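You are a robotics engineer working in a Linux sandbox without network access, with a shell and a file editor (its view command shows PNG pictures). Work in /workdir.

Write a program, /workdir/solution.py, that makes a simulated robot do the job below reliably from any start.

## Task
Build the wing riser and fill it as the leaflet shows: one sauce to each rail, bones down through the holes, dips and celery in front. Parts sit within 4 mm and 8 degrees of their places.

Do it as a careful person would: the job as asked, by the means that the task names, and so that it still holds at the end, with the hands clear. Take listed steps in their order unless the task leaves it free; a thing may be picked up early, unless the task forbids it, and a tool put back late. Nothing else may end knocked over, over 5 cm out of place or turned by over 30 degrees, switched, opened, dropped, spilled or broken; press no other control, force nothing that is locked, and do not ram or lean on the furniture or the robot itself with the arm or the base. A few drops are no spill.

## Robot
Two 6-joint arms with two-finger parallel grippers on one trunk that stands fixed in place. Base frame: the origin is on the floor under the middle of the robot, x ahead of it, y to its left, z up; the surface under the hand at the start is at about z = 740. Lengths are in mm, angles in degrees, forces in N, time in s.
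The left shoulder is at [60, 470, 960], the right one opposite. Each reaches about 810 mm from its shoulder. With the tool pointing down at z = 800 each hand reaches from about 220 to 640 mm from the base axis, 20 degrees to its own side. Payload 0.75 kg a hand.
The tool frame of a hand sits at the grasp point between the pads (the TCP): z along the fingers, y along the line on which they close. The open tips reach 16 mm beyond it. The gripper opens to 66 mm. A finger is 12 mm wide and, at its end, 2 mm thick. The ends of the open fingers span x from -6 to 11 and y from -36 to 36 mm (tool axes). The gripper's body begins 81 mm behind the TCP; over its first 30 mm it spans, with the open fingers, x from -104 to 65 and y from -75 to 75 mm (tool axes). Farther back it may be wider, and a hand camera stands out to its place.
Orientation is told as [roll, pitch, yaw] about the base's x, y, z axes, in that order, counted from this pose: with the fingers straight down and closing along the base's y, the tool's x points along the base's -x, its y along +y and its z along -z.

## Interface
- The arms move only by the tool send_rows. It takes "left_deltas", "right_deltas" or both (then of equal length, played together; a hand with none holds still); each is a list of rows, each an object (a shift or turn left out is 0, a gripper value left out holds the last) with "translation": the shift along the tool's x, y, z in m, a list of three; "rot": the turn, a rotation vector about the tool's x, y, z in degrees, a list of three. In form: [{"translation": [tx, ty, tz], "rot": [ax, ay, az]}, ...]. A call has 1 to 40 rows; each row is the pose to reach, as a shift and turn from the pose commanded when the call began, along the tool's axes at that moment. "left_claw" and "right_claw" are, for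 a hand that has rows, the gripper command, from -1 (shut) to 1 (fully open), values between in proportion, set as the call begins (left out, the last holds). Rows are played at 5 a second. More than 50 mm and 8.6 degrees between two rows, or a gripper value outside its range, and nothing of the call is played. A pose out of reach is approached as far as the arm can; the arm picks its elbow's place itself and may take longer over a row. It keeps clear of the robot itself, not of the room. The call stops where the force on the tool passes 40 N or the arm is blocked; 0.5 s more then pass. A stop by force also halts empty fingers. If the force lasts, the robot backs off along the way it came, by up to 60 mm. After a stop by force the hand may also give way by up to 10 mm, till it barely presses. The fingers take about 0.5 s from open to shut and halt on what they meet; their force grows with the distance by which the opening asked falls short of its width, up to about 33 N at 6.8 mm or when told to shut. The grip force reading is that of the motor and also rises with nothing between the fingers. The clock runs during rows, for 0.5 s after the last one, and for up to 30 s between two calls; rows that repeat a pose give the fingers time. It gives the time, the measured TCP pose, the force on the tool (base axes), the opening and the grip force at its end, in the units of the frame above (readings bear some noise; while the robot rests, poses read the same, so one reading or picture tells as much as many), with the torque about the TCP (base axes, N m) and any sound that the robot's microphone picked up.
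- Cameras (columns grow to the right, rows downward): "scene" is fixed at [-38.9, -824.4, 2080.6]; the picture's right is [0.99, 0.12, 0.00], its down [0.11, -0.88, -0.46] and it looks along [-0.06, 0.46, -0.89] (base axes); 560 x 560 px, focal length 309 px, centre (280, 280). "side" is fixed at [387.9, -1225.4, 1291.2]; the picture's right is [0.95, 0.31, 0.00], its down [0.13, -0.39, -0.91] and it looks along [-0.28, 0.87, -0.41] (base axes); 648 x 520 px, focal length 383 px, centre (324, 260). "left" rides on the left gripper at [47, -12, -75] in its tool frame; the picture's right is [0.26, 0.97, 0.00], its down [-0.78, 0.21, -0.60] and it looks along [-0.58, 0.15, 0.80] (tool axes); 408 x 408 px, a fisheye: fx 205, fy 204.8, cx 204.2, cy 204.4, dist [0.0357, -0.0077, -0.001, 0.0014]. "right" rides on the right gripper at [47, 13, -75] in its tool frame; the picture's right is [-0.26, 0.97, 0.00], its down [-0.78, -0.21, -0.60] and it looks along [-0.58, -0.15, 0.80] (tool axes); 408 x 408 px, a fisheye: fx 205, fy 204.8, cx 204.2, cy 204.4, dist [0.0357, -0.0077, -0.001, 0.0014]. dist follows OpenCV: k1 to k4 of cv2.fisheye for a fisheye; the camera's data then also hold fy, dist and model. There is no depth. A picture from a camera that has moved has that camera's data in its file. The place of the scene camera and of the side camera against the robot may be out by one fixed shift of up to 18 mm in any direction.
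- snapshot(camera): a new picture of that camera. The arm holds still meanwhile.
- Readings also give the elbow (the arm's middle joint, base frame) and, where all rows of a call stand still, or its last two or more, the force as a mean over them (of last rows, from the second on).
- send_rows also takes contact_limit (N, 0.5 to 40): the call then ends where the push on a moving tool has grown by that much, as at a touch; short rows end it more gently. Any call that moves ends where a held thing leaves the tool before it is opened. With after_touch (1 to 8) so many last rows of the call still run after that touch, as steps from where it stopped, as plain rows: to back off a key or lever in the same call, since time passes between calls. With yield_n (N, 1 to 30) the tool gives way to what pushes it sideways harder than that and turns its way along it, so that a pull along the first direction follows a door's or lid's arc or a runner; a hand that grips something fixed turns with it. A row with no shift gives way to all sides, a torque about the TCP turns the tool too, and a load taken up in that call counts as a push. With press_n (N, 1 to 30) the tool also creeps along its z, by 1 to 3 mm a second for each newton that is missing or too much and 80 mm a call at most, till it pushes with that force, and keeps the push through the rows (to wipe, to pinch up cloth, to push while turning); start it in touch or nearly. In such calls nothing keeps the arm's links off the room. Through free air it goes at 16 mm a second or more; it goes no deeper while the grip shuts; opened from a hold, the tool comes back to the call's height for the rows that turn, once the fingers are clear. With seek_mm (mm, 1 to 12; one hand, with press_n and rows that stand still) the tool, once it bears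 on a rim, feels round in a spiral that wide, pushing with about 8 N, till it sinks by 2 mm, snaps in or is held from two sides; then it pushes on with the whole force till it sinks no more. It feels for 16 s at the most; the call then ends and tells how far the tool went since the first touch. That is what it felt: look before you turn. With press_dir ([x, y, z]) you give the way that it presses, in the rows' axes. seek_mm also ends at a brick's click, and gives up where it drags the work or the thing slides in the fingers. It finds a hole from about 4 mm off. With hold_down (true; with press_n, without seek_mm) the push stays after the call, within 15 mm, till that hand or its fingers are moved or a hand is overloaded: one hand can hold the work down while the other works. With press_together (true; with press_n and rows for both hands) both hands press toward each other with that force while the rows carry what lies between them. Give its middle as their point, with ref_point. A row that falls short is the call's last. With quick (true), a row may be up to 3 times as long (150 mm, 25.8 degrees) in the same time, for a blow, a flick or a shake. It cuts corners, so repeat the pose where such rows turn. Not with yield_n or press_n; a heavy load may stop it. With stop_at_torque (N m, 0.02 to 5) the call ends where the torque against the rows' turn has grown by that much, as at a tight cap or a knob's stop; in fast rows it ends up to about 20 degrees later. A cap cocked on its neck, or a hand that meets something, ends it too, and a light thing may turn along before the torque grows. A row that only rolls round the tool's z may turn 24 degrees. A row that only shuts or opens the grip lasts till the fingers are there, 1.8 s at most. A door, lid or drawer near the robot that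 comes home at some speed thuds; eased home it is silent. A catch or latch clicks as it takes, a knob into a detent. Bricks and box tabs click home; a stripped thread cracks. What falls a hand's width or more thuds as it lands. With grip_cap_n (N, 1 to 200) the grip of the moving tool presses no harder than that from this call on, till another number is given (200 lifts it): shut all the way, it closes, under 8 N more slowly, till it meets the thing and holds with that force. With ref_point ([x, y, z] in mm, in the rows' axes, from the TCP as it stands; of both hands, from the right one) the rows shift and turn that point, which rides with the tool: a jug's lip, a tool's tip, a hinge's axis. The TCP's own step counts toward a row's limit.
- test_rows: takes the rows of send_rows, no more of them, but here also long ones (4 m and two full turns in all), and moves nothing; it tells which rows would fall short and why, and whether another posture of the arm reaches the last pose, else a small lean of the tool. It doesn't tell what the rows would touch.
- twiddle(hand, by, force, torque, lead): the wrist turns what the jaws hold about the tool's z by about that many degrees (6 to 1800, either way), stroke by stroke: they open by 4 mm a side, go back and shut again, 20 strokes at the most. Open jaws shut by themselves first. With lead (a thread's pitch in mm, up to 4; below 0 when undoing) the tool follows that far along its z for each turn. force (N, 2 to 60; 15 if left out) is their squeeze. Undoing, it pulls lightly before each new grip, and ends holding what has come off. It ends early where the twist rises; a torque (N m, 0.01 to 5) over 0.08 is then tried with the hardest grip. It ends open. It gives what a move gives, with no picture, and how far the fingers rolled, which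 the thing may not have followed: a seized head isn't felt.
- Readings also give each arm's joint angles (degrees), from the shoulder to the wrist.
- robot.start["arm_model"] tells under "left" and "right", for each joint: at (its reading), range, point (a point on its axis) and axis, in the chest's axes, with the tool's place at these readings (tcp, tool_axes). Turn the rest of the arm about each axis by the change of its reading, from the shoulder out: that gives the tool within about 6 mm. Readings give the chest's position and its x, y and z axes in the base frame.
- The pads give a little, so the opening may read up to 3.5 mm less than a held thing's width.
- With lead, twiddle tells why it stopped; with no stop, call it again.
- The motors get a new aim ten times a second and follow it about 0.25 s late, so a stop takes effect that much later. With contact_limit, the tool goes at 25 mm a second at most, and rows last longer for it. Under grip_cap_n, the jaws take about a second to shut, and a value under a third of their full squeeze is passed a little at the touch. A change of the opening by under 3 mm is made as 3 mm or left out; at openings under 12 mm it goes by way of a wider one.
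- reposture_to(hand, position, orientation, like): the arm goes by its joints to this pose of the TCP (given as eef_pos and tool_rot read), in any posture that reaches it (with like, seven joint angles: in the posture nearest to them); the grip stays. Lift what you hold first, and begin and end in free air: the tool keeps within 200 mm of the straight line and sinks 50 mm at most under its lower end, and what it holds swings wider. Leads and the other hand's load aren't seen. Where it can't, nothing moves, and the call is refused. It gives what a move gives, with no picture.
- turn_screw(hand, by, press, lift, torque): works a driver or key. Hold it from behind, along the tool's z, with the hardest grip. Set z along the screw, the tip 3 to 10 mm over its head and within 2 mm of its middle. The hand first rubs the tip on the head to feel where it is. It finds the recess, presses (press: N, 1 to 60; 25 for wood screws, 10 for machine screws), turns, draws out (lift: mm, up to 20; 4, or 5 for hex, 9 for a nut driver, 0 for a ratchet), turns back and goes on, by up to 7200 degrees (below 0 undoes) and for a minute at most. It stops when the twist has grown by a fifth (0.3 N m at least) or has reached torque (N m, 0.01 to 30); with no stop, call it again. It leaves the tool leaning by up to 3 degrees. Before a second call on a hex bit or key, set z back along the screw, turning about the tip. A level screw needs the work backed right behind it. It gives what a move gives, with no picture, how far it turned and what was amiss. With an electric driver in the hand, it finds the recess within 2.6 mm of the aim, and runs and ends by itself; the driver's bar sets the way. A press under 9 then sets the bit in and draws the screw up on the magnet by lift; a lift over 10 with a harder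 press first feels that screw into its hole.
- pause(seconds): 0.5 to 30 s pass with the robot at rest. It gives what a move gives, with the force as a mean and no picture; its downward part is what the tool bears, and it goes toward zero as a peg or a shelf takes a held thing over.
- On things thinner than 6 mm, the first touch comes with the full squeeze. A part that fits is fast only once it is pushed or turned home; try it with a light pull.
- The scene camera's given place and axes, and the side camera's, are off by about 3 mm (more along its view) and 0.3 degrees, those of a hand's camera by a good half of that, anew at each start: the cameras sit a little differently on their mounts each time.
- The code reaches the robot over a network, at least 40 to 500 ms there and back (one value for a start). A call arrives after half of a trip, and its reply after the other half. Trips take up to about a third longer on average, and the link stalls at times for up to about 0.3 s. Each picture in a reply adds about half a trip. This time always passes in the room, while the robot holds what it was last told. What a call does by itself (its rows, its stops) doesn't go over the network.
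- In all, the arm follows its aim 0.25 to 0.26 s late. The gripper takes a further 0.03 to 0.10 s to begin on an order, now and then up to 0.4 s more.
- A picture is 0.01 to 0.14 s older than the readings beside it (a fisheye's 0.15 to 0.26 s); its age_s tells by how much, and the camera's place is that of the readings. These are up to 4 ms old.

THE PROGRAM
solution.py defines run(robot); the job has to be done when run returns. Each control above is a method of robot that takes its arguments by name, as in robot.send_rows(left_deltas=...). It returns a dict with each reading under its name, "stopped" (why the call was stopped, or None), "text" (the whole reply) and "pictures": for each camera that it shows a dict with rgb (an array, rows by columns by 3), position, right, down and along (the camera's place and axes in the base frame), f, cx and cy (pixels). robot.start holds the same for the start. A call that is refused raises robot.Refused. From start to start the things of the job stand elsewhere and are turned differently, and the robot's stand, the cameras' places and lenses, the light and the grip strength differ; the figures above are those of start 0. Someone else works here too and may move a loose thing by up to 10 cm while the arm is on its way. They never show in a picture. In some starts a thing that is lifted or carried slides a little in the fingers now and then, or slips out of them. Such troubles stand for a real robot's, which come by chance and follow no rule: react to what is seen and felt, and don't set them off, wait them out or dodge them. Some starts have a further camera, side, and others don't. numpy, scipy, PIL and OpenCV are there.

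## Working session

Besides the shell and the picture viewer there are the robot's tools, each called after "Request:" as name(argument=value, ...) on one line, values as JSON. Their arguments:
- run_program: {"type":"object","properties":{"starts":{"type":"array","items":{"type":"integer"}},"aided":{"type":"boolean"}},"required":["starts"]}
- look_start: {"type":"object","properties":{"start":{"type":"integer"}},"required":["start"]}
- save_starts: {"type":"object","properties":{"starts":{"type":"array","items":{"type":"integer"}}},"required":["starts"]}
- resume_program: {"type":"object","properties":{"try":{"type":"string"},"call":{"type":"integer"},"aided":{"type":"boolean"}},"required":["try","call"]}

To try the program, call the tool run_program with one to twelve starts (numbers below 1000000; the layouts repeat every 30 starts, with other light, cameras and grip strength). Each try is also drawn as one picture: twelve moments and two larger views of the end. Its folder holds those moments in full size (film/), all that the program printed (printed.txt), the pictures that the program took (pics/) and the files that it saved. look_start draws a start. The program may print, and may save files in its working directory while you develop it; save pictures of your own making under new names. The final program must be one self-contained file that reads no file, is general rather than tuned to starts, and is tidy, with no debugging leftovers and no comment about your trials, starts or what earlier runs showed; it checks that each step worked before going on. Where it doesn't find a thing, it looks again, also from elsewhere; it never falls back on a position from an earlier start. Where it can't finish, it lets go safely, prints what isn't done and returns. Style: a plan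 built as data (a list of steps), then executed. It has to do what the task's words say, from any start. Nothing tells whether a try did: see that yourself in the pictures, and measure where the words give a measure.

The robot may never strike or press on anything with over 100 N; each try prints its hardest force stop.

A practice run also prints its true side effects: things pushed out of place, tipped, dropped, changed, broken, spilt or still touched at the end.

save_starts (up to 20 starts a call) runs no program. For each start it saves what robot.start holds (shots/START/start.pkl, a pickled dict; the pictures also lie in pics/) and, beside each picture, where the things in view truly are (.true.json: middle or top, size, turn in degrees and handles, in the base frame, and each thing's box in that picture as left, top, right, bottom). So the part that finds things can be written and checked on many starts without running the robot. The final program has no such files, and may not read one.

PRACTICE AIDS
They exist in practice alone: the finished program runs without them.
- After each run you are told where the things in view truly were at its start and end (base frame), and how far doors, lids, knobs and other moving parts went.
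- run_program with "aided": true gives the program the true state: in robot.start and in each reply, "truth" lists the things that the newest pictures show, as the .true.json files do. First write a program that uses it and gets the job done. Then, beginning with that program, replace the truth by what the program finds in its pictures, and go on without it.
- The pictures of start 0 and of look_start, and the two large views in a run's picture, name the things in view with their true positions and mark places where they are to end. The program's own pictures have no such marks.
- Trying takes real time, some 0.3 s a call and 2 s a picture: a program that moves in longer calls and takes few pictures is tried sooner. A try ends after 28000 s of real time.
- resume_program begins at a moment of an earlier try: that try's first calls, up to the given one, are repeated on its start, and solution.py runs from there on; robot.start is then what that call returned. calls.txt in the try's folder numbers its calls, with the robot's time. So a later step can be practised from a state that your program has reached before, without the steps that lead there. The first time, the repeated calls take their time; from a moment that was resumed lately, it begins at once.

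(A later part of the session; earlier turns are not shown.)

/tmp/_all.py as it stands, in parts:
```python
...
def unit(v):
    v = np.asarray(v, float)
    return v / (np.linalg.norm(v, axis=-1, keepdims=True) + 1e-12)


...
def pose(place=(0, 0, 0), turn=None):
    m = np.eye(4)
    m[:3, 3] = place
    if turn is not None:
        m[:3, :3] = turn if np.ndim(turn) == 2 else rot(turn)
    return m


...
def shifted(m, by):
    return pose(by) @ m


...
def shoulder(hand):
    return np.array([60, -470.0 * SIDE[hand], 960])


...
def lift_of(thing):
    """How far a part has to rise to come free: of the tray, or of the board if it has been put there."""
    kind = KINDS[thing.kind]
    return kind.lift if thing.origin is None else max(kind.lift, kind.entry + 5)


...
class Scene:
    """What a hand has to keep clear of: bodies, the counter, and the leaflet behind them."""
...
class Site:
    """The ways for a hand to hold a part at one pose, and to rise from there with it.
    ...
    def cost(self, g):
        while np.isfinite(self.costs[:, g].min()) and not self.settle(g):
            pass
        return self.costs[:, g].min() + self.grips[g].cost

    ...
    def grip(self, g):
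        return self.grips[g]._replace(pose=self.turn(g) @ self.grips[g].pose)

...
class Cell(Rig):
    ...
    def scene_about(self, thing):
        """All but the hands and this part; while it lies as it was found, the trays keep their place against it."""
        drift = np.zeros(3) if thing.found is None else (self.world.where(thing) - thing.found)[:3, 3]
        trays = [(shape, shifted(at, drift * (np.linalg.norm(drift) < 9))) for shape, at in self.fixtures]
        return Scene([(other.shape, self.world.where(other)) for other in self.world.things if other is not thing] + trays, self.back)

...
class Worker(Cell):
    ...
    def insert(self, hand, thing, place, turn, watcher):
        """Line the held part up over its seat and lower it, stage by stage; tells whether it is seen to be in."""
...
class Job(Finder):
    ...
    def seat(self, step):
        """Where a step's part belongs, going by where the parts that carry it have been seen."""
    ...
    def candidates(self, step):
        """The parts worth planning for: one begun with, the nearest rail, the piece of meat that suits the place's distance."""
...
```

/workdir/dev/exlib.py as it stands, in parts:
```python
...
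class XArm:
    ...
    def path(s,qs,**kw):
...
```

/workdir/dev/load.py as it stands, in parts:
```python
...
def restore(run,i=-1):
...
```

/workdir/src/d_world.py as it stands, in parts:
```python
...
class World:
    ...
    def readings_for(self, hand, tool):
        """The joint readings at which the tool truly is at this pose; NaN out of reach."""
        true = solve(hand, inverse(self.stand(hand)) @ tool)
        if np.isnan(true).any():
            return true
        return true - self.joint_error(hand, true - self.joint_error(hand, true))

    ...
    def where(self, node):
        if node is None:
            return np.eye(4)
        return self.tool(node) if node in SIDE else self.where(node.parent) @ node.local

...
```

```bash
cd /workdir; cat src/g_rig.py; cat dev/load.py dev/t12.py dev/dbg.py
```

```text
# ---------------------------------------------------------------- driving the arms

COMMAND_LOW = np.array([-174, -100, 15, -174, 4, -174.0])
COMMAND_HIGH = np.array([174, 69.5, 170, 174, 125, 174.0])
SERVO_SAG = np.array([1.2, 0.5, 0.55, 0.4])
SERVO_FRICTION = np.array([0.22, 0.75, 0.45, 0.2, 0.15, 0.3])
LEVERS = np.array([12, 12, 8, 3.5, 3.5, 1])
ROWS_A_CALL, UNCAPPED = 23, 200


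class Trouble(Exception):
    """A step has not worked out."""


def read_tool(reply, hand):
    turn = Rotation.from_euler("xyz", reply[hand + "_tool_rot"], degrees=True).as_matrix()
    return pose(reply[hand + "_eef_pos"], turn @ FINGERS_DOWN)


def read_camera(data):
    u, _, v = np.linalg.svd(np.c_[data["right"], data["down"], data["along"]])
    return pose(data["position"], u @ v)


def subdivide(hand, start, goals, pace):
    """Joint angles from the start through the goals, so that the tool goes `pace` mm a row at most."""
    rows = [start]
    for goal in goals:
        for count in itertools.count(1):
            line = np.linspace(rows[-1], goal, count + 1)
            tools = [forward(hand, q)[0] for q in line]
            steps = np.array([twist_of(inverse(a) @ b) for a, b in zip(tools, tools[1:])])
            if (np.linalg.norm(steps[:, :3], axis=1).max() < 7.5 and np.linalg.norm(steps[:, 3:], axis=1).max() < pace
                    and np.abs(line[1] - line[0]).max() < 9):
                break
        rows += list(line[1:])
    return rows[1:]


class Rig:
    """Sends joint paths to the robot, making up for sag and friction, and feeds its readings to the filter."""

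    def __init__(self, robot):
        self.robot, self.reply = robot, robot.start
        pictures = robot.start["pictures"]
        self.world = World({hand: inverse(read_tool(self.reply, hand)) @ read_camera(pictures[hand]) for hand in SIDE},
                           {hand: solve(hand, read_tool(self.reply, hand)) for hand in SIDE})
        self.greys = {hand: grey_point(pictures[hand]["rgb"]) for hand in SIDE}
        self.command, self.way = {}, {hand: np.zeros(6) for hand in SIDE}
        self.bias = {hand: np.zeros((2, 6)) for hand in SIDE}
        for hand in SIDE:
            self.anchor(hand)

    def note(self, reply):
        self.reply = reply
        for hand in SIDE:
            q = solve(hand, read_tool(reply, hand))
            if np.isnan(q).any() or np.abs(q - np.delete(reply[hand + "_joint angles"], 2)).max() > 3:
                q = np.delete(reply[hand + "_joint angles"], 2)
            if np.abs(q - self.world.joints[hand]).max() > 0:
                self.world.moved(hand, q)
            self.world.widths[hand] = reply[hand + "_gripper_width"]

    def lag(self, hand, q, way):
        """How far the joints come to rest from their command after turning this way."""
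        learnt = np.where(way > 0, self.bias[hand][1], self.bias[hand][0])
        return World.bending(hand, q) @ SERVO_SAG - way * SERVO_FRICTION + learnt

    def anchor(self, hand):
        """Give the arm a command that is known, and that leaves it where it is."""
        q = self.world.joints[hand]
        self.way[hand] = np.zeros(6)
        self.command[hand] = np.clip(q - self.lag(hand, q, self.way[hand]), COMMAND_LOW, COMMAND_HIGH)
        tool = forward(hand, self.command[hand])[0]
        turn = Rotation.from_matrix(tool[:3, :3] @ FINGERS_DOWN).as_euler("xyz", degrees=True)
        try:
            self.note(self.robot.reposture_to(hand=hand, position=tool[:3, 3].tolist(), orientation=turn.tolist(),
                                              like=np.insert(self.command[hand], 2, 0).tolist()))
        except self.robot.Refused:
            pass

    def deltas(self, hand, commands):
        back, turn, rows = inverse(forward(hand, self.command[hand])[0]), np.zeros(3), []
        for q in commands:
            twist = twist_of(back @ forward(hand, q)[0])
            turn = min(twist[:3], twist[:3] - 360 * unit(twist[:3]), key=lambda other: np.linalg.norm(other - turn))
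            rows.append({"translation": (twist[3:] / 1000).tolist(), "rot": turn.tolist()})
        return {hand + "_deltas": rows}

    def can_follow(self, hand, goals):
        rows = subdivide(hand, self.command[hand], np.clip(goals, COMMAND_LOW, COMMAND_HIGH), 42)
        return "short" not in self.robot.test_rows(**self.deltas(hand, rows[::-(len(rows) // 40 + 1)][::-1]))["text"]

    def send(self, hand, commands, **options):
        for first in range(0, len(commands), ROWS_A_CALL):
            rows = commands[first:first + ROWS_A_CALL]
            try:
                self.note(self.robot.send_rows(**self.deltas(hand, rows), **options))
            except self.robot.Refused as refusal:
                raise Trouble(f"the {hand} arm refuses: {refusal}")
            self.command[hand] = rows[-1]
            stopped = self.reply["stopped"]
            if stopped or "short" in self.reply["text"]:
                self.anchor(hand)
                if stopped or np.abs(self.world.joints[hand] - rows[-1]) @ LEVERS > 50:
                    raise Trouble(f"the {hand} arm was stopped: {stopped or 'it fell short'}")

    def follow(self, hand, goals, pace=40.0, free=True):
        """Go through these joint readings; moves through free air also teach the lag."""
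        start = last = self.world.joints[hand]
        way, lag, commands = self.way[hand], start - self.command[hand], []
        for goal in goals:
            turning = np.abs(goal - last) * LEVERS > 0.25
            new_way = np.where(turning, np.sign(goal - last), way)
            usual = self.lag(hand, goal, new_way)
            onward = (new_way == way) & (np.abs(goal - last) < 1)
            lag = np.where(turning, np.where(onward, (lag + usual) / 2, usual), lag)
            if np.abs(new_way - way).max() > 0 and np.abs(goal - last) @ LEVERS > 25:
                commands.append(last + (goal - last) * 0.02 - self.lag(hand, last, new_way))
            commands.append(goal - lag)
            way, last = new_way, goal
        self.play(hand, commands, pace)
        self.way[hand] = way
        self.learn(hand, 0.25 * free * (np.abs(last - start) > 0.15))

    def play(self, hand, commands, pace):
        rows = subdivide(hand, self.command[hand], np.clip(commands, COMMAND_LOW, COMMAND_HIGH), pace)
        self.send(hand, rows + rows[-1:])

    def learn(self, hand, gain):
        q, way = self.world.joints[hand], self.way[hand]
        miss = q - self.command[hand] - self.lag(hand, q, way)
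        self.bias[hand][(way > 0).astype(int), np.arange(6)] += gain * np.clip(miss, -1, 1)

    def run_in(self, hand, goal, onward):
        """Go back and come to these joint readings, with each joint turning the way that it will go on from there."""
        way = self.way[hand] = np.where(np.abs(onward) * LEVERS > 1, np.sign(onward), np.where(self.way[hand] < 0, -1, 1))
        back = goal - onward - 0.25 * way
        self.play(hand, [back - self.lag(hand, back, -way)] * 2 + [q - self.lag(hand, q, way) for q in (back, goal)], 8)
        self.learn(hand, 0.7)

    def run_on(self, hand, goals):
        """Go on from a run-in, with the friction as it is."""
        self.play(hand, [q - self.lag(hand, q, self.way[hand]) for q in goals], 4)

    def feel_down(self, hand):
        """Let a part that bears on the rim of its place feel its way in."""
        down = -forward(hand, self.command[hand])[0][2, :3]
        self.note(self.robot.send_rows(**self.deltas(hand, [self.command[hand]] * 2), press_n=6, press_dir=down.tolist(), seek_mm=6))
        self.anchor(hand)

    def set_fingers(self, hand, opening, squeeze=UNCAPPED):
        claw = float(np.clip(2 * opening / OPEN - 1, -1, 1))
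        self.send(hand, [self.command[hand]] * 2, **{hand + "_claw": claw}, grip_cap_n=squeeze)
        for _ in range(4):
            before = self.world.widths[hand]
            if abs(before - opening) < 1.5 and squeeze == UNCAPPED:
                break
            self.send(hand, [self.command[hand]] * 2)
            if abs(self.world.widths[hand] - before) < 0.4:
                break

    def picture(self, hand):
        data = self.robot.snapshot(camera=hand)["pictures"][hand]
        return Picture(data, self.greys[hand], self.world.mount(hand), self.world.widths[hand])


import glob,os,pickle,sys
_src=''.join(open(f).read() for f in sorted(glob.glob('/workdir/src/[a-z]_*.py')))
open('/tmp/_all.py','w').write(_src)
exec(compile(_src,'/tmp/_all.py','exec'))
np.set_printoptions(precision=2,suppress=True,linewidth=170)
def save(im,f='/tmp/v.png'): cv2.imwrite(f,np.ascontiguousarray(im[...,::-1]))
def tile(ims,c):
    ims=list(ims)+[ims[0]*0]*(-len(ims)%c); return np.vstack([np.hstack(ims[i:i+c]) for i in range(0,len(ims),c)])
def read_tool(r,h): return pose(r[h+'_eef_pos'],Rotation.from_euler('xyz',r[h+'_tool_rot'],degrees=True).as_matrix()@FINGERS_DOWN)
def read_q(r,h): return solve(h,read_tool(r,h))
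def cam_pose(p):
    U,_,V=np.linalg.svd(np.c_[p['right'],p['down'],p['along']]); return pose(p['position'],U@V)
def things(r):
    t=r['truth']; return t['things'] if isinstance(t,dict) else t
def overlay(pic,bodies,s=2,color=(0,255,0),im=None):
    if im is None:
        im=cv2.resize(pic.rgb,None,fx=s,fy=s,interpolation=cv2.INTER_CUBIC)
        c,_=cv2.findContours(cv2.resize(pic.clear,None,fx=s,fy=s).astype(np.uint8),cv2.RETR_LIST,cv2.CHAIN_APPROX_NONE); cv2.drawContours(im,c,-1,(0,120,255),1)
    for i,(sh,M) in enumerate(bodies):
        o=Outline(pic,sh,M,bodies[:i]+bodies[i+1:],np.eye(6)*.01)
        if o.count>=6:
            for u in o.pixels: cv2.circle(im,tuple(np.round(((u+.5)*s-.5)*16).astype(int).tolist()),10 if s>1.5 else 4,color,-1,cv2.LINE_AA,4)
    return im
def new_world(st):
    return World({h:inverse(read_tool(st,h))@cam_pose(st['pictures'][h]) for h in SIDE},{h:read_q(st,h) for h in SIDE})
def greys(st): return {h:grey_point(st['pictures'][h]['rgb']) for h in SIDE}

def make_shape(k,c): return board_shape() if k=='board' else KINDS[k].shape(*([c] if c else []))
def restore(run,i=-1):
    S=pickle.load(open(sorted(glob.glob(f'/workdir/runs/{run}/states.pkl'))[-1],'rb'))[i]
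    W=World(S['mounts'],S['joints']); W.errors=S['errors']; W.widths=S['widths']
    for k,c,p,l,st in S['things']: t=W.add(k,make_shape(k,c),c); t.local=l; t.step=Step(*st) if st else None
    for t,(k,c,p,l,st) in zip(W.things,S['things']): t.parent=W.things[p] if isinstance(p,int) else p
    for t,e in zip(W.things,S.get('extra',[])): t.views,t.grip,t.origin=e; t.grip=Grip(*t.grip[:4]) if isinstance(t.grip,tuple) else None
    W.covariance=S['cov']
    for t,st in zip(W.things,S.get('states',[])): t.states=st
    job=Job.__new__(Job); job.world=W; job.back=S['back']; job.floor=TABLE; job.fixtures=list(zip([s for k in FIXTURES for s,_ in FIXTURES[k]],S.get('fixtures',[]))); job.board=[t for t in W.things if t.kind=='board'][0]; job.missing=[]; job.front=S.get('front',300); job.todo=[Step(*s) for s in S['todo']]
    for k,c,st,h,o in S.get('missing',[]): t=Thing(k,make_shape(k,c),st,c); t.hunches=h; t.origin=o; job.missing.append(t)
    for t,m in zip(W.things,S.get('misses',[])): t.misses=m
    for t,m in zip(W.things,S.get('found',[])): t.found=m
    return job

def _add(W,k,sh,c=None): t=W.create(k,sh,c); W.things.append(t); return t
World.add=_add
# planner feasibility over layouts
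from lay import *
import time
def tag(w): return (w.hand[0].upper() if not w.taking else w.hand[0]+OTHER[w.hand][0])+'%.0f'%(w.cost-2*bool(w.taking)) if w.cost<99 else 'XX'
def fake(s):
    W=layout(s); job=Job.__new__(Job); job.world=W; job.board=[t for t in W.things if t.kind=='board'][0]; job.missing=[]; job.floor=TABLE; job.find_trays()
    job.back=45+max(apply(W.where(t),t.shape.cloud)[:,0].max() for t in W.things); job.front=min(apply(W.where(t),t.shape.cloud)[:,0].min() for t in W.things); job.todo=build_plan(W.where(job.board),max(W.where(t)[0,3] for t in W.things if t.kind=="rail")); return job
def put(job,t,P):
    if t.origin is None: t.origin=job.world.where(t)
    t.parent=job.board; t.local=inverse(job.board.local)@P
if __name__=='__main__':
 lo=int(os.environ.get('FROM',0)); hi=int(os.environ.get('TO',20))
 for s in map(int,sys.argv[1:]):
    job=fake(s); W=job.world; t0=time.time(); line=[]
    for i in range(hi):
        step=job.todo[0]; seat=job.seat(step); C=job.candidates(step); t=C[0]; pre=''
        if i>=lo:
            w=min((job.best_way(t,seat) for t in C),key=lambda w:w.cost); t=w.thing
            if np.isinf(w.cost):
                    try: p=job.station(t,seat); pre+='[%s %s%s]'%(tag(job.best_way(t,p.seat())),'P' if p.carriers else 'T',p.seat()[:2,3].round()); put(job,t,p.seat()); w=job.best_way(t,seat)
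                    except AttributeError: pass
            line.append('%-3s'%(pre+tag(w)+('/%.0f'%(90-angle(w.grip.pose[:3,1],Z)))*(w.grip.width==37.3))+('~' if w.turn is not None and w.turn[2,2]<.9999 else '')+(' |' if i in(0,2,5,8,11,14,17) else ''))
        put(job,t,seat); t.step=step; job.todo.pop(0)
    print('%2d'%s,' '.join(line),'%.0fs'%(time.time()-t0),flush=True)
import pickle,time,sys
np.set_printoptions(precision=1,suppress=True,linewidth=170)
class Proxy:
    def __init__(s,r): s.r=r; s.calls=0; s.truth={}; s.Refused=r.Refused; s.start=r.start; s.pics=0
    def __getattr__(s,n):
        f=getattr(s.r,n)
        def g(**k):
            s.calls+=1; out=f(**k)
            if 'truth' in out: s.truth=out['truth']
            if n=='snapshot': s.pics+=1
            if out.get('stopped'): log('  STOP',s.calls,out['stopped'])
            odd=[l for l in out.get('text','').split('\n') if l and 'joints allow' not in l and not l.startswith(('time','left_','right_','chest','every row','picture','camera')) and n!='snapshot']
            if odd and not out.get('stopped'): log('  TEXT',s.calls,n,' | '.join(odd)[:200])
            return out
        return g
DUMP=[]
_observe=World.observe
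def observe(self,hand,picture,thing,*a,**k):
    before=inverse(self.camera(hand))@self.where(thing)
    m,ok=_observe(self,hand,picture,thing,*a,**k)
    d=DUMP[picture.idx]; d['res'].append((0,str(thing),ok,m.seen,m.edges,m.inside,m.misfit,m.twist,before))
    record(self,hand,d)
    return m,ok
_picture=Rig.picture
def picture(self,hand):
    p=_picture(self,hand); W=self.world
    DUMP.append(dict(hand=hand,jpg=cv2.imencode('.png',p.rgb)[1],width=W.widths[hand],mount=W.mount(hand),res=[],call=ROBOT.calls,grey=self.greys[hand],lens=(p.focal,p.centre,p.dist),joints=dict(W.joints),truth=ROBOT.truth))
    p.idx=len(DUMP)-1; record(W,hand,DUMP[-1]); return p
Rig.picture=picture
def record(self,hand,d):
    d['things']=[(t.kind,t.colour,inverse(self.camera(hand))@self.where(t)) for t in self.things]; d['camera']=self.camera(hand)
    d['other']=(self.widths[OTHER[hand]],inverse(self.camera(hand))@self.tool(OTHER[hand]))
World.observe=observe
GREYS={}
def dump():
    for d in DUMP: d['id']=None
    pickle.dump(DUMP,open('dump.pkl','wb')); pickle.dump(STATES,open('states.pkl','wb'))
COL={'lemon':'yellow','barbecue':'brown','buffalo':'red'}
def tlist(t): return t['things'] if isinstance(t,dict) else t
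def vs_truth(W,thing):
    T=[t for t in tlist(ROBOT.truth) if {'lollipop':'lolli'}.get(thing.kind,thing.kind) in t['name']]
    if not T: return ''
    P=W.where(thing); c=apply(P,{'side':(0,0,58.5),'rail':(0,0,5),'pan':(0,0,8),'lollipop':(0,0,-22.8),'board':(0,0,-8)}.get(thing.kind,(0,0,0)))
    t=min(T,key=lambda t:np.linalg.norm(t['centre']-c))
    return 'est-true %s tilt %.1f/%s yaw %.1f/%s'%(c-t['centre'],angle(P[:3,2],Z),t['tilt'],bearing(P[:3,0])-90,t['yaw'])
LOGF=None
def log(*a):
    global LOGF
    LOGF=LOGF or open('log.txt','w',buffering=1); print(*a,file=LOGF)
STATES=[]
def snap(job,tag):
    W=job.world; ix=lambda n:(W.things.index(n) if n in W.things else None) if isinstance(n,Thing) else n
    STATES.append(dict(tag=tag,call=ROBOT.calls,mounts=W.mounts,joints=dict(W.joints),errors={h:e.copy() for h,e in W.errors.items()},cov=W.covariance.astype(np.float64).copy(),widths=dict(W.widths),back=job.back,states=[t.states for t in W.things],extra=[(t.views,t.grip and tuple(t.grip),t.origin) for t in W.things],greys=job.greys,missing=[(t.kind,t.colour,t.states,t.hunches,t.origin) for t in job.missing],fixtures=[at for _,at in job.fixtures],misses=[t.misses for t in W.things],found=[t.found for t in W.things],
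      things=[(t.kind,t.colour,ix(t.parent),t.local.copy(),tuple(t.step) if t.step else None) for t in W.things],todo=[tuple(s) for s in getattr(job,'todo',[])],command=dict(job.command),way=dict(job.way),bias={h:b.copy() for h,b in job.bias.items()}))
def at(job): return 'c%d p%d t%.0f'%(ROBOT.calls,len(DUMP),job.reply['time'])
def wrap_method(cls,name,before=None,after=None):
    f=getattr(cls,name)
    def g(self,*a,**k):
        if before: before(self,*a,**k)
        r=f(self,*a,**k)
        if after: after(self,r,*a,**k)
        return r
    setattr(cls,name,g)
LAST={}
def lean(W,thing,grip): return angle((W.where(thing)@grip.pose)[:3,2],-Z)
wrap_method(Job,'best_way',after=lambda s,r,*a,**k:LAST.update(cost=r.cost))
wrap_method(Job,'carry_out',lambda s,step:(snap(s,'step'),log('#%d %s cpu%.0f STEP %d %s %s'%(len(STATES)-1,at(s),time.process_time(),20-len(s.todo),step.kind,step.colour))))
wrap_method(Job,'pick_up',lambda s,h,t,g:log('  %s pick %s cost %.1f lean %.0f at %s w%.1f'%(at(s),h[0],LAST['cost'],lean(s.world,t,g),g.pose[:3,3],g.width)))
wrap_method(Job,'hand_over',lambda s,h,t,g,m:(snap(s,'over'),log('  #%d %s over cost %.1f at %s'%(len(STATES)-1,at(s),LAST['cost'],g.pose[:3,3]))))
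wrap_method(Job,'take',after=lambda s,r,h,t,g:log('    %s took w%.1f f%.1f local %s'%(at(s),s.world.widths[h],s.reply[h+'_finger_force'],twist_of(t.local@g.pose))))
def put(s,h,t,p,turn):
    snap(s,'put'); LAST.update(seat=lambda:p.seat()@turn,hand=h,thing=t); log('  #%d %s put %s cost %.1f tilt %.0f'%(len(STATES)-1,at(s),h[0],LAST['cost'],angle(turn[:3,2],Z)))
def state(s,tag):
    W=s.world; t=LAST['thing']; h=LAST['hand']; seat=LAST['seat'](); d=twist_of(inverse(seat)@W.where(t))
    log('    %s %s off %s rot %s w%.1f F%s'%(at(s),tag,W.where(t)[:3,3]-seat[:3,3],d[:3],W.widths[h],np.round(s.reply[h+'_ft_force'])))
wrap_method(Job,'put_down',put,lambda s,*a:(state(s,'free'),LAST.pop('thing')))
wrap_method(Job,'run_in',after=lambda s,*a:LAST.update(tag='over'))
wrap_method(Job,'feel_down',after=lambda s,*a:LAST.update(tag='FELT'))
wrap_method(Job,'run_on',after=lambda s,*a:LAST.update(tag='DOWN'))
wrap_method(Job,'check_hold',after=lambda s,r,h,*b,watcher=None,**k:(r.count(s.world.held(h))<1+bool(watcher) and log('    %s hold seen %d of %d'%(at(s),r.count(s.world.held(h)),1+bool(watcher))),LAST.get('tag') and 'thing' in LAST and state(s,LAST.pop('tag')+' w'*bool(watcher))))
0 and wrap_method(Job,'draw_nearer',lambda s,t,d:log('  %s draw %s from %s'%(at(s),t,s.world.where(t)[:3,3])),lambda s,r,t,d:log('  %s drawn to %s yaw %.1f'%(at(s),s.world.where(t)[:3,3],bearing(s.world.where(t)[:3,0]))))
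wrap_method(Job,'recover',lambda s,t:(snap(s,'trouble'),log('  #%d %s TROUBLE %s'%(len(STATES)-1,at(s),t)),TROUBLES.append('%d:%s'%(20-len(s.todo),str(t)[:70]))))
wrap_method(Job,'search',lambda s,v,a:(snap(s,'search'),LAST.update(cpu=time.process_time(),n=len(s.world.things))),after=lambda s,r,v,a:log('  #%d %s searched %.0fs %s missing %s'%(len(STATES)-1,at(s),time.process_time()-LAST['cpu'],[(str(t),twist_of(t.local).round().tolist()) for t in s.world.things[LAST['n']:]] if a and len(s.world.things)-LAST['n']<3 else '',[str(t) for t in s.missing] if len(s.missing)<6 else len(s.missing))))
wrap_method(Job,'inspect',after=lambda s,r:log('  %s inspected'%at(s),[str(t) for t in r],'; '.join('%s v%d %.1f %.1f %.0f'%(t.kind[:3],t.views,*miss(t,s.world.where(t),s.seat(t.step))) for t in s.world.things if t.step)))
wrap_method(Job,'let_go',lambda s,h,g:log('    %s let go at w%.1f'%(at(s),s.world.widths[h])))
wrap_method(Job,'catch_up',after=lambda s,r,h,p,t:r and log('    %s caught up %s'%(at(s),t)))
_compare=World.compare
def compare(self,hand,picture,thing,extra=0.0):
    r=_compare(self,hand,picture,thing,extra)
    if sys._getframe(1).f_code.co_name=='inspect': DUMP[picture.idx].setdefault('votes',[]).append((str(thing),*r[0][2:]))
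    return r
World.compare=compare
wrap_method(Job,'__init__',after=lambda s,*a:LAST.update(job=s))
TROUBLES=[]
_run=run
def run(robot):
    global ROBOT
    import traceback
    ROBOT=Proxy(robot)
    try: _run(ROBOT)
    except Exception as e: log(traceback.format_exc()); print('CRASH',repr(e))
    job=LAST['job']; print(at(job),'cpu%.0f'%time.process_time(),TROUBLES[:8]); snap(job,'end'); dump()
```

View /workdir/runs/025_start135/film.png

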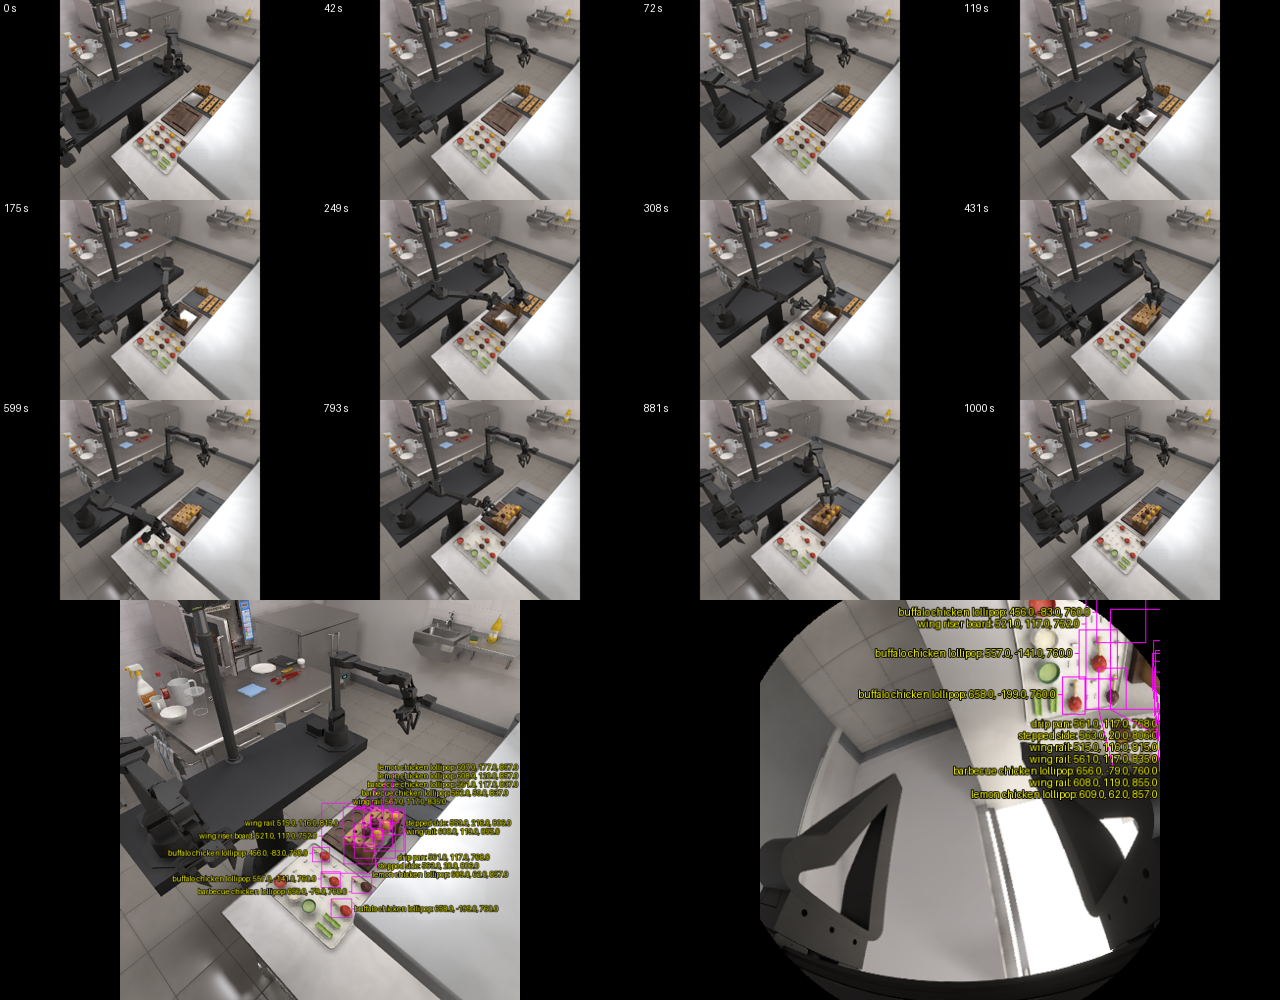

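```bash
cd /workdir; cat dev/lay.py; sed -n 1,110p src/d_world.py; cat > /tmp/far.py <<'E'
import sys; sys.path.insert(0,'/workdir/dev')
from load import *
job=restore('025_start135',33); W=job.world; step=job.todo[0]; seat=job.seat(step)
t=job.candidates(step)[0]; P=W.where(t); print(P[:3,3],W.errors['right'])
scene=job.scene_about(t); r=unit((P[:3,3]-shoulder('right'))*[1,1,0])
for d in (0,3,6,9,12,16,20,25,30):
    Q=shifted(P,-r*d); sc=Scene([]); sc.bodies=[(s,b@pose(r*d),m-r*d) for s,b,m in scene.bodies]; sc.back=scene.back
    s=Site(W,'right',t,Q,lift_of(t),sc); n=np.isfinite(s.costs.min(0)).sum(); c=np.array([s.cost(g) for g in range(len(s.grips))]); g=c.argmin()
    T=Q@s.grip(g).pose
    print(d,n,np.isfinite(c).sum(),'%.1f'%c.min(),T[:3,2],T[:3,1],W.readings_for('right',T))
E
python3 /tmp/far.py
```

```text
from load import *
import json
COL={'lemon':'yellow','barbecue':'brown','buffalo':'red'}
def truth_world(T,W=None):
    W=W or World({h:np.eye(4) for h in SIDE},{h:np.array([0,0,90,0,70,0.]) for h in SIDE})
    def add(kind,shape,P,colour=None):
        t=W.add(kind,shape,colour); W.put(t,None,P,spread_of(.3,.3,1,1.5,1.5,.5)); return t
    for t in T:
        n=t['name']; c=np.array(t['centre']); R=rot(Z*(t['yaw']+90))
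        if 'board' in n: add('board',board_shape(),pose([*c[:2],760],R))
        elif 'pan' in n: add('pan',pan_shape(),pose([*c[:2],744],R))
        elif 'side' in n: add('side',side_shape(),pose([*c[:2],744],R))
        elif 'rail' in n: add('rail',rail_shape(),pose([*c[:2],752],R))
        else: col=COL[n.split()[0]]; add('lollipop',lollipop_shape(col),pose(c,R@rot(Y*85))@pose(Z*23),col)
    Lp=[t for t in T if 'lolli' in t['name']]; F=pose([*np.mean([t['centre'][:2] for t in Lp],0),744],Z*(np.mean([t['yaw'] for t in Lp])+90))
    for x,col in ((-120,'red'),(-50,'pale'),(20,'green')): add('cup',cup_shape(col),F@pose((x,-135,0)),col)
    for y in (-117,-157): add('celery',celery_shape(),F@pose((106,y,0)))
    return W
def layout(s): return truth_world(json.load(open(f'/workdir/shots/{s}/pics/000_scene.true.json'))['things'])
def goals():
    G=[('pan',None,pose((RISER_X,0,0)))]
    G+=[('side',None,pose((RISER_X,y,-GROOVE_DEPTH))) for y in (-GROOVE_Y,GROOVE_Y)]
    G+=[('rail',None,pose((RISER_X+(k-1)*STEP_RUN,0,STEP_TOPS[k]-GROOVE_DEPTH))) for k in (0,1,2)]
    G+=[('lollipop',c,pose((RISER_X+(k-1)*STEP_RUN,y*HOLE_PITCH,STEP_TOPS[k]-GROOVE_DEPTH+10+MEAT_SEAT))) for k,c in ((2,'yellow'),(1,'brown'),(0,'red')) for y in (0,1,-1)]
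    G+=[('cup',c,pose((FRONT_X,y*POCKET_PITCH,-POCKET_DEPTH))) for y,c in ((1,'pale'),(0,'red'),(-1,'green'))]
    G+=[('celery',None,pose((FRONT_X,y*CELERY_Y,-POCKET_DEPTH))) for y in (1,-1)]
    return G
# ---------------------------------------------------------------- the filter

# An arm's errors: joint offsets, sag under its weight, the camera's mount, the stand, and play in the joints.
OFFSET, SAG, MOUNT, STAND, PLAY = slice(0, 6), slice(6, 10), slice(10, 16), slice(16, 22), slice(22, 28)
ARM_SPREAD = np.r_[1.0, 1.0, 1.0, 3.5, 3.5, 3.5, [1.2] * 4, [0.2] * 3, 1.3, 1.3, 2.5, 0.4, 0.4, 0.1, [2.5] * 3,
                   0.07, 0.09, 0.11, 0.25, 0.2, 0.2]
PICTURE_FLOOR = np.diag([0.08] * 6) ** 2
MISFIT = 27


def spread_of(*sigmas):
    return np.diag(np.square(sigmas, dtype=float))


def level_spread(where, sigmas):
    """A spread given about and along the room's axes, in the frame of a thing at this pose."""
    change = adjoint(pose(turn=where[:3, :3].T))
    return change @ spread_of(*sigmas) @ change.T


def shaken_by(thing, distance):
    """The spread of a thing whose every end may have moved by about this much."""
    return spread_of(*[distance / thing.shape.radius / RAD] * 3, *[distance] * 3)


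class Thing:
    """A part, with its pose in the frame of its parent: the room (None), a hand, or another part."""

    def __init__(self, kind, shape, states, colour=None):
        self.kind, self.shape, self.states, self.colour = kind, shape, states, colour
        self.parent, self.local = None, np.eye(4)
        self.step, self.views, self.grip, self.found, self.origin = None, 0, None, None, None
        self.misses, self.hunches = [], []

    def __str__(self):
        return f"{self.colour} {self.kind}" if self.colour else self.kind


class World:
    """An extended Kalman filter over the errors of both arms and the poses of the parts."""

    def __init__(self, mounts, joints):
        self.mounts, self.joints = mounts, dict(joints)
        self.errors = {hand: np.zeros(len(ARM_SPREAD)) for hand in SIDE}
        self.states = {hand: np.arange(len(ARM_SPREAD)) + k * len(ARM_SPREAD) for k, hand in enumerate(SIDE)}
        self.covariance = spread_of(*ARM_SPREAD, *ARM_SPREAD)
        self.things, self.widths = [], dict.fromkeys(SIDE, OPEN)

    # ------------------------------------------------------------ arms

    @staticmethod
    def bending(hand, q):
        """How far each unit of sag turns each joint."""
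        tool, axes, points = forward(hand, q)
        masses = [(apply(tool, -110 * Z), 1.0, 4), (points[3], 0.5, 2), (points[2], 1.0, 1)]
        table = np.zeros((6, 4))
        for joint, scale in zip(range(1, 5), (1000, 400, 90, 90)):
            moment = sum(mass * (at - points[joint]) for at, mass, last in masses if joint <= last)
            table[joint, joint - 1] = (moment[1] * -axes[joint, 0] + moment[0] * axes[joint, 1]) / scale
        return table

    def stand(self, hand):
        root = pose(shoulder(hand))
        return root @ small_pose(self.errors[hand][STAND]) @ inverse(root)

    def joint_error(self, hand, q):
        e = self.errors[hand]
        return e[OFFSET] + e[PLAY] + self.bending(hand, q) @ e[SAG]

    def tool(self, hand, q=None):
        """Where the tool truly is at these joint readings."""
        q = self.joints[hand] if q is None else q
        return self.stand(hand) @ forward(hand, q + self.joint_error(hand, q))[0]

    def readings_for(self, hand, tool):
        """The joint readings at which the tool truly is at this pose; NaN out of reach."""
        true = solve(hand, inverse(self.stand(hand)) @ tool)
        if np.isnan(true).any():
            return true
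        return true - self.joint_error(hand, true - self.joint_error(hand, true))

    def mount(self, hand):
        return self.mounts[hand] @ small_pose(self.errors[hand][MOUNT])

    def camera(self, hand):
        return self.tool(hand) @ self.mount(hand)

    def moved(self, hand, q, shaken=False):
        """Take new joint readings; the play is drawn anew as far as the joints have turned."""
        kept = np.exp(-np.abs(q - self.joints[hand]).sum() / 25 - 2 * shaken) * 0.97
        play = self.states[hand][PLAY]
        self.errors[hand][PLAY] *= kept
        self.covariance[play] *= kept
        self.covariance[:, play] *= kept
        self.covariance[play, play] += (1 - kept ** 2) * ARM_SPREAD[PLAY] ** 2
        self.joints[hand] = q

    # ------------------------------------------------------------ poses and their slopes

    def where(self, node):
        if node is None:
            return np.eye(4)
        return self.tool(node) if node in SIDE else self.where(node.parent) @ node.local

    def slope(self, node):
        """How the node's pose, as a twist in the base frame, changes with the filter's states."""
        if node is None:
            return np.zeros((6, len(self.covariance)))
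        if node not in SIDE:
            slope = self.slope(node.parent)
[683.07 -75.44 761.38] [-0.19 -0.08  0.44  1.01 -1.06  2.19  0.3  -0.35  0.06  0.13 -0.23 -0.11  0.06  1.02 -1.03 -0.75  0.08 -0.36 -0.    0.96 -0.02 -0.06 -0.   -0.    0.   -0.    0.    0.  ]
0 0 0 inf [-0.91 -0.    0.42] [-0.  1. -0.] [26.07   nan   nan   nan   nan   nan]
3 1 0 inf [-0.91 -0.    0.42] [-0.  1. -0.] [26.05   nan   nan   nan   nan   nan]
6 6 0 inf [-0.91 -0.    0.42] [-0.  1. -0.] [26.03   nan   nan   nan   nan   nan]
9 11 0 inf [-0.91 -0.    0.42] [-0.  1. -0.] [26.01   nan   nan   nan   nan   nan]
12 21 0 inf [-0.91 -0.    0.42] [-0.  1. -0.] [25.99   nan   nan   nan   nan   nan]
16 28 0 inf [-0.91 -0.    0.42] [-0.  1. -0.] [25.96   nan   nan   nan   nan   nan]
20 29 0 inf [-0.91 -0.    0.42] [-0.  1. -0.] [25.93   nan   nan   nan   nan   nan]
25 37 1 4.6 [ 0.64  0.16 -0.75] [-0.18 -0.92 -0.35] [  36.79   67.8    41.92  -27.5    34.98 -110.52]
30 41 4 1.3 [ 0.65  0.14 -0.74] [ 0.02 -0.98 -0.17] [  37.27   67.09   43.96  -31.34   34.54 -122.15]
```

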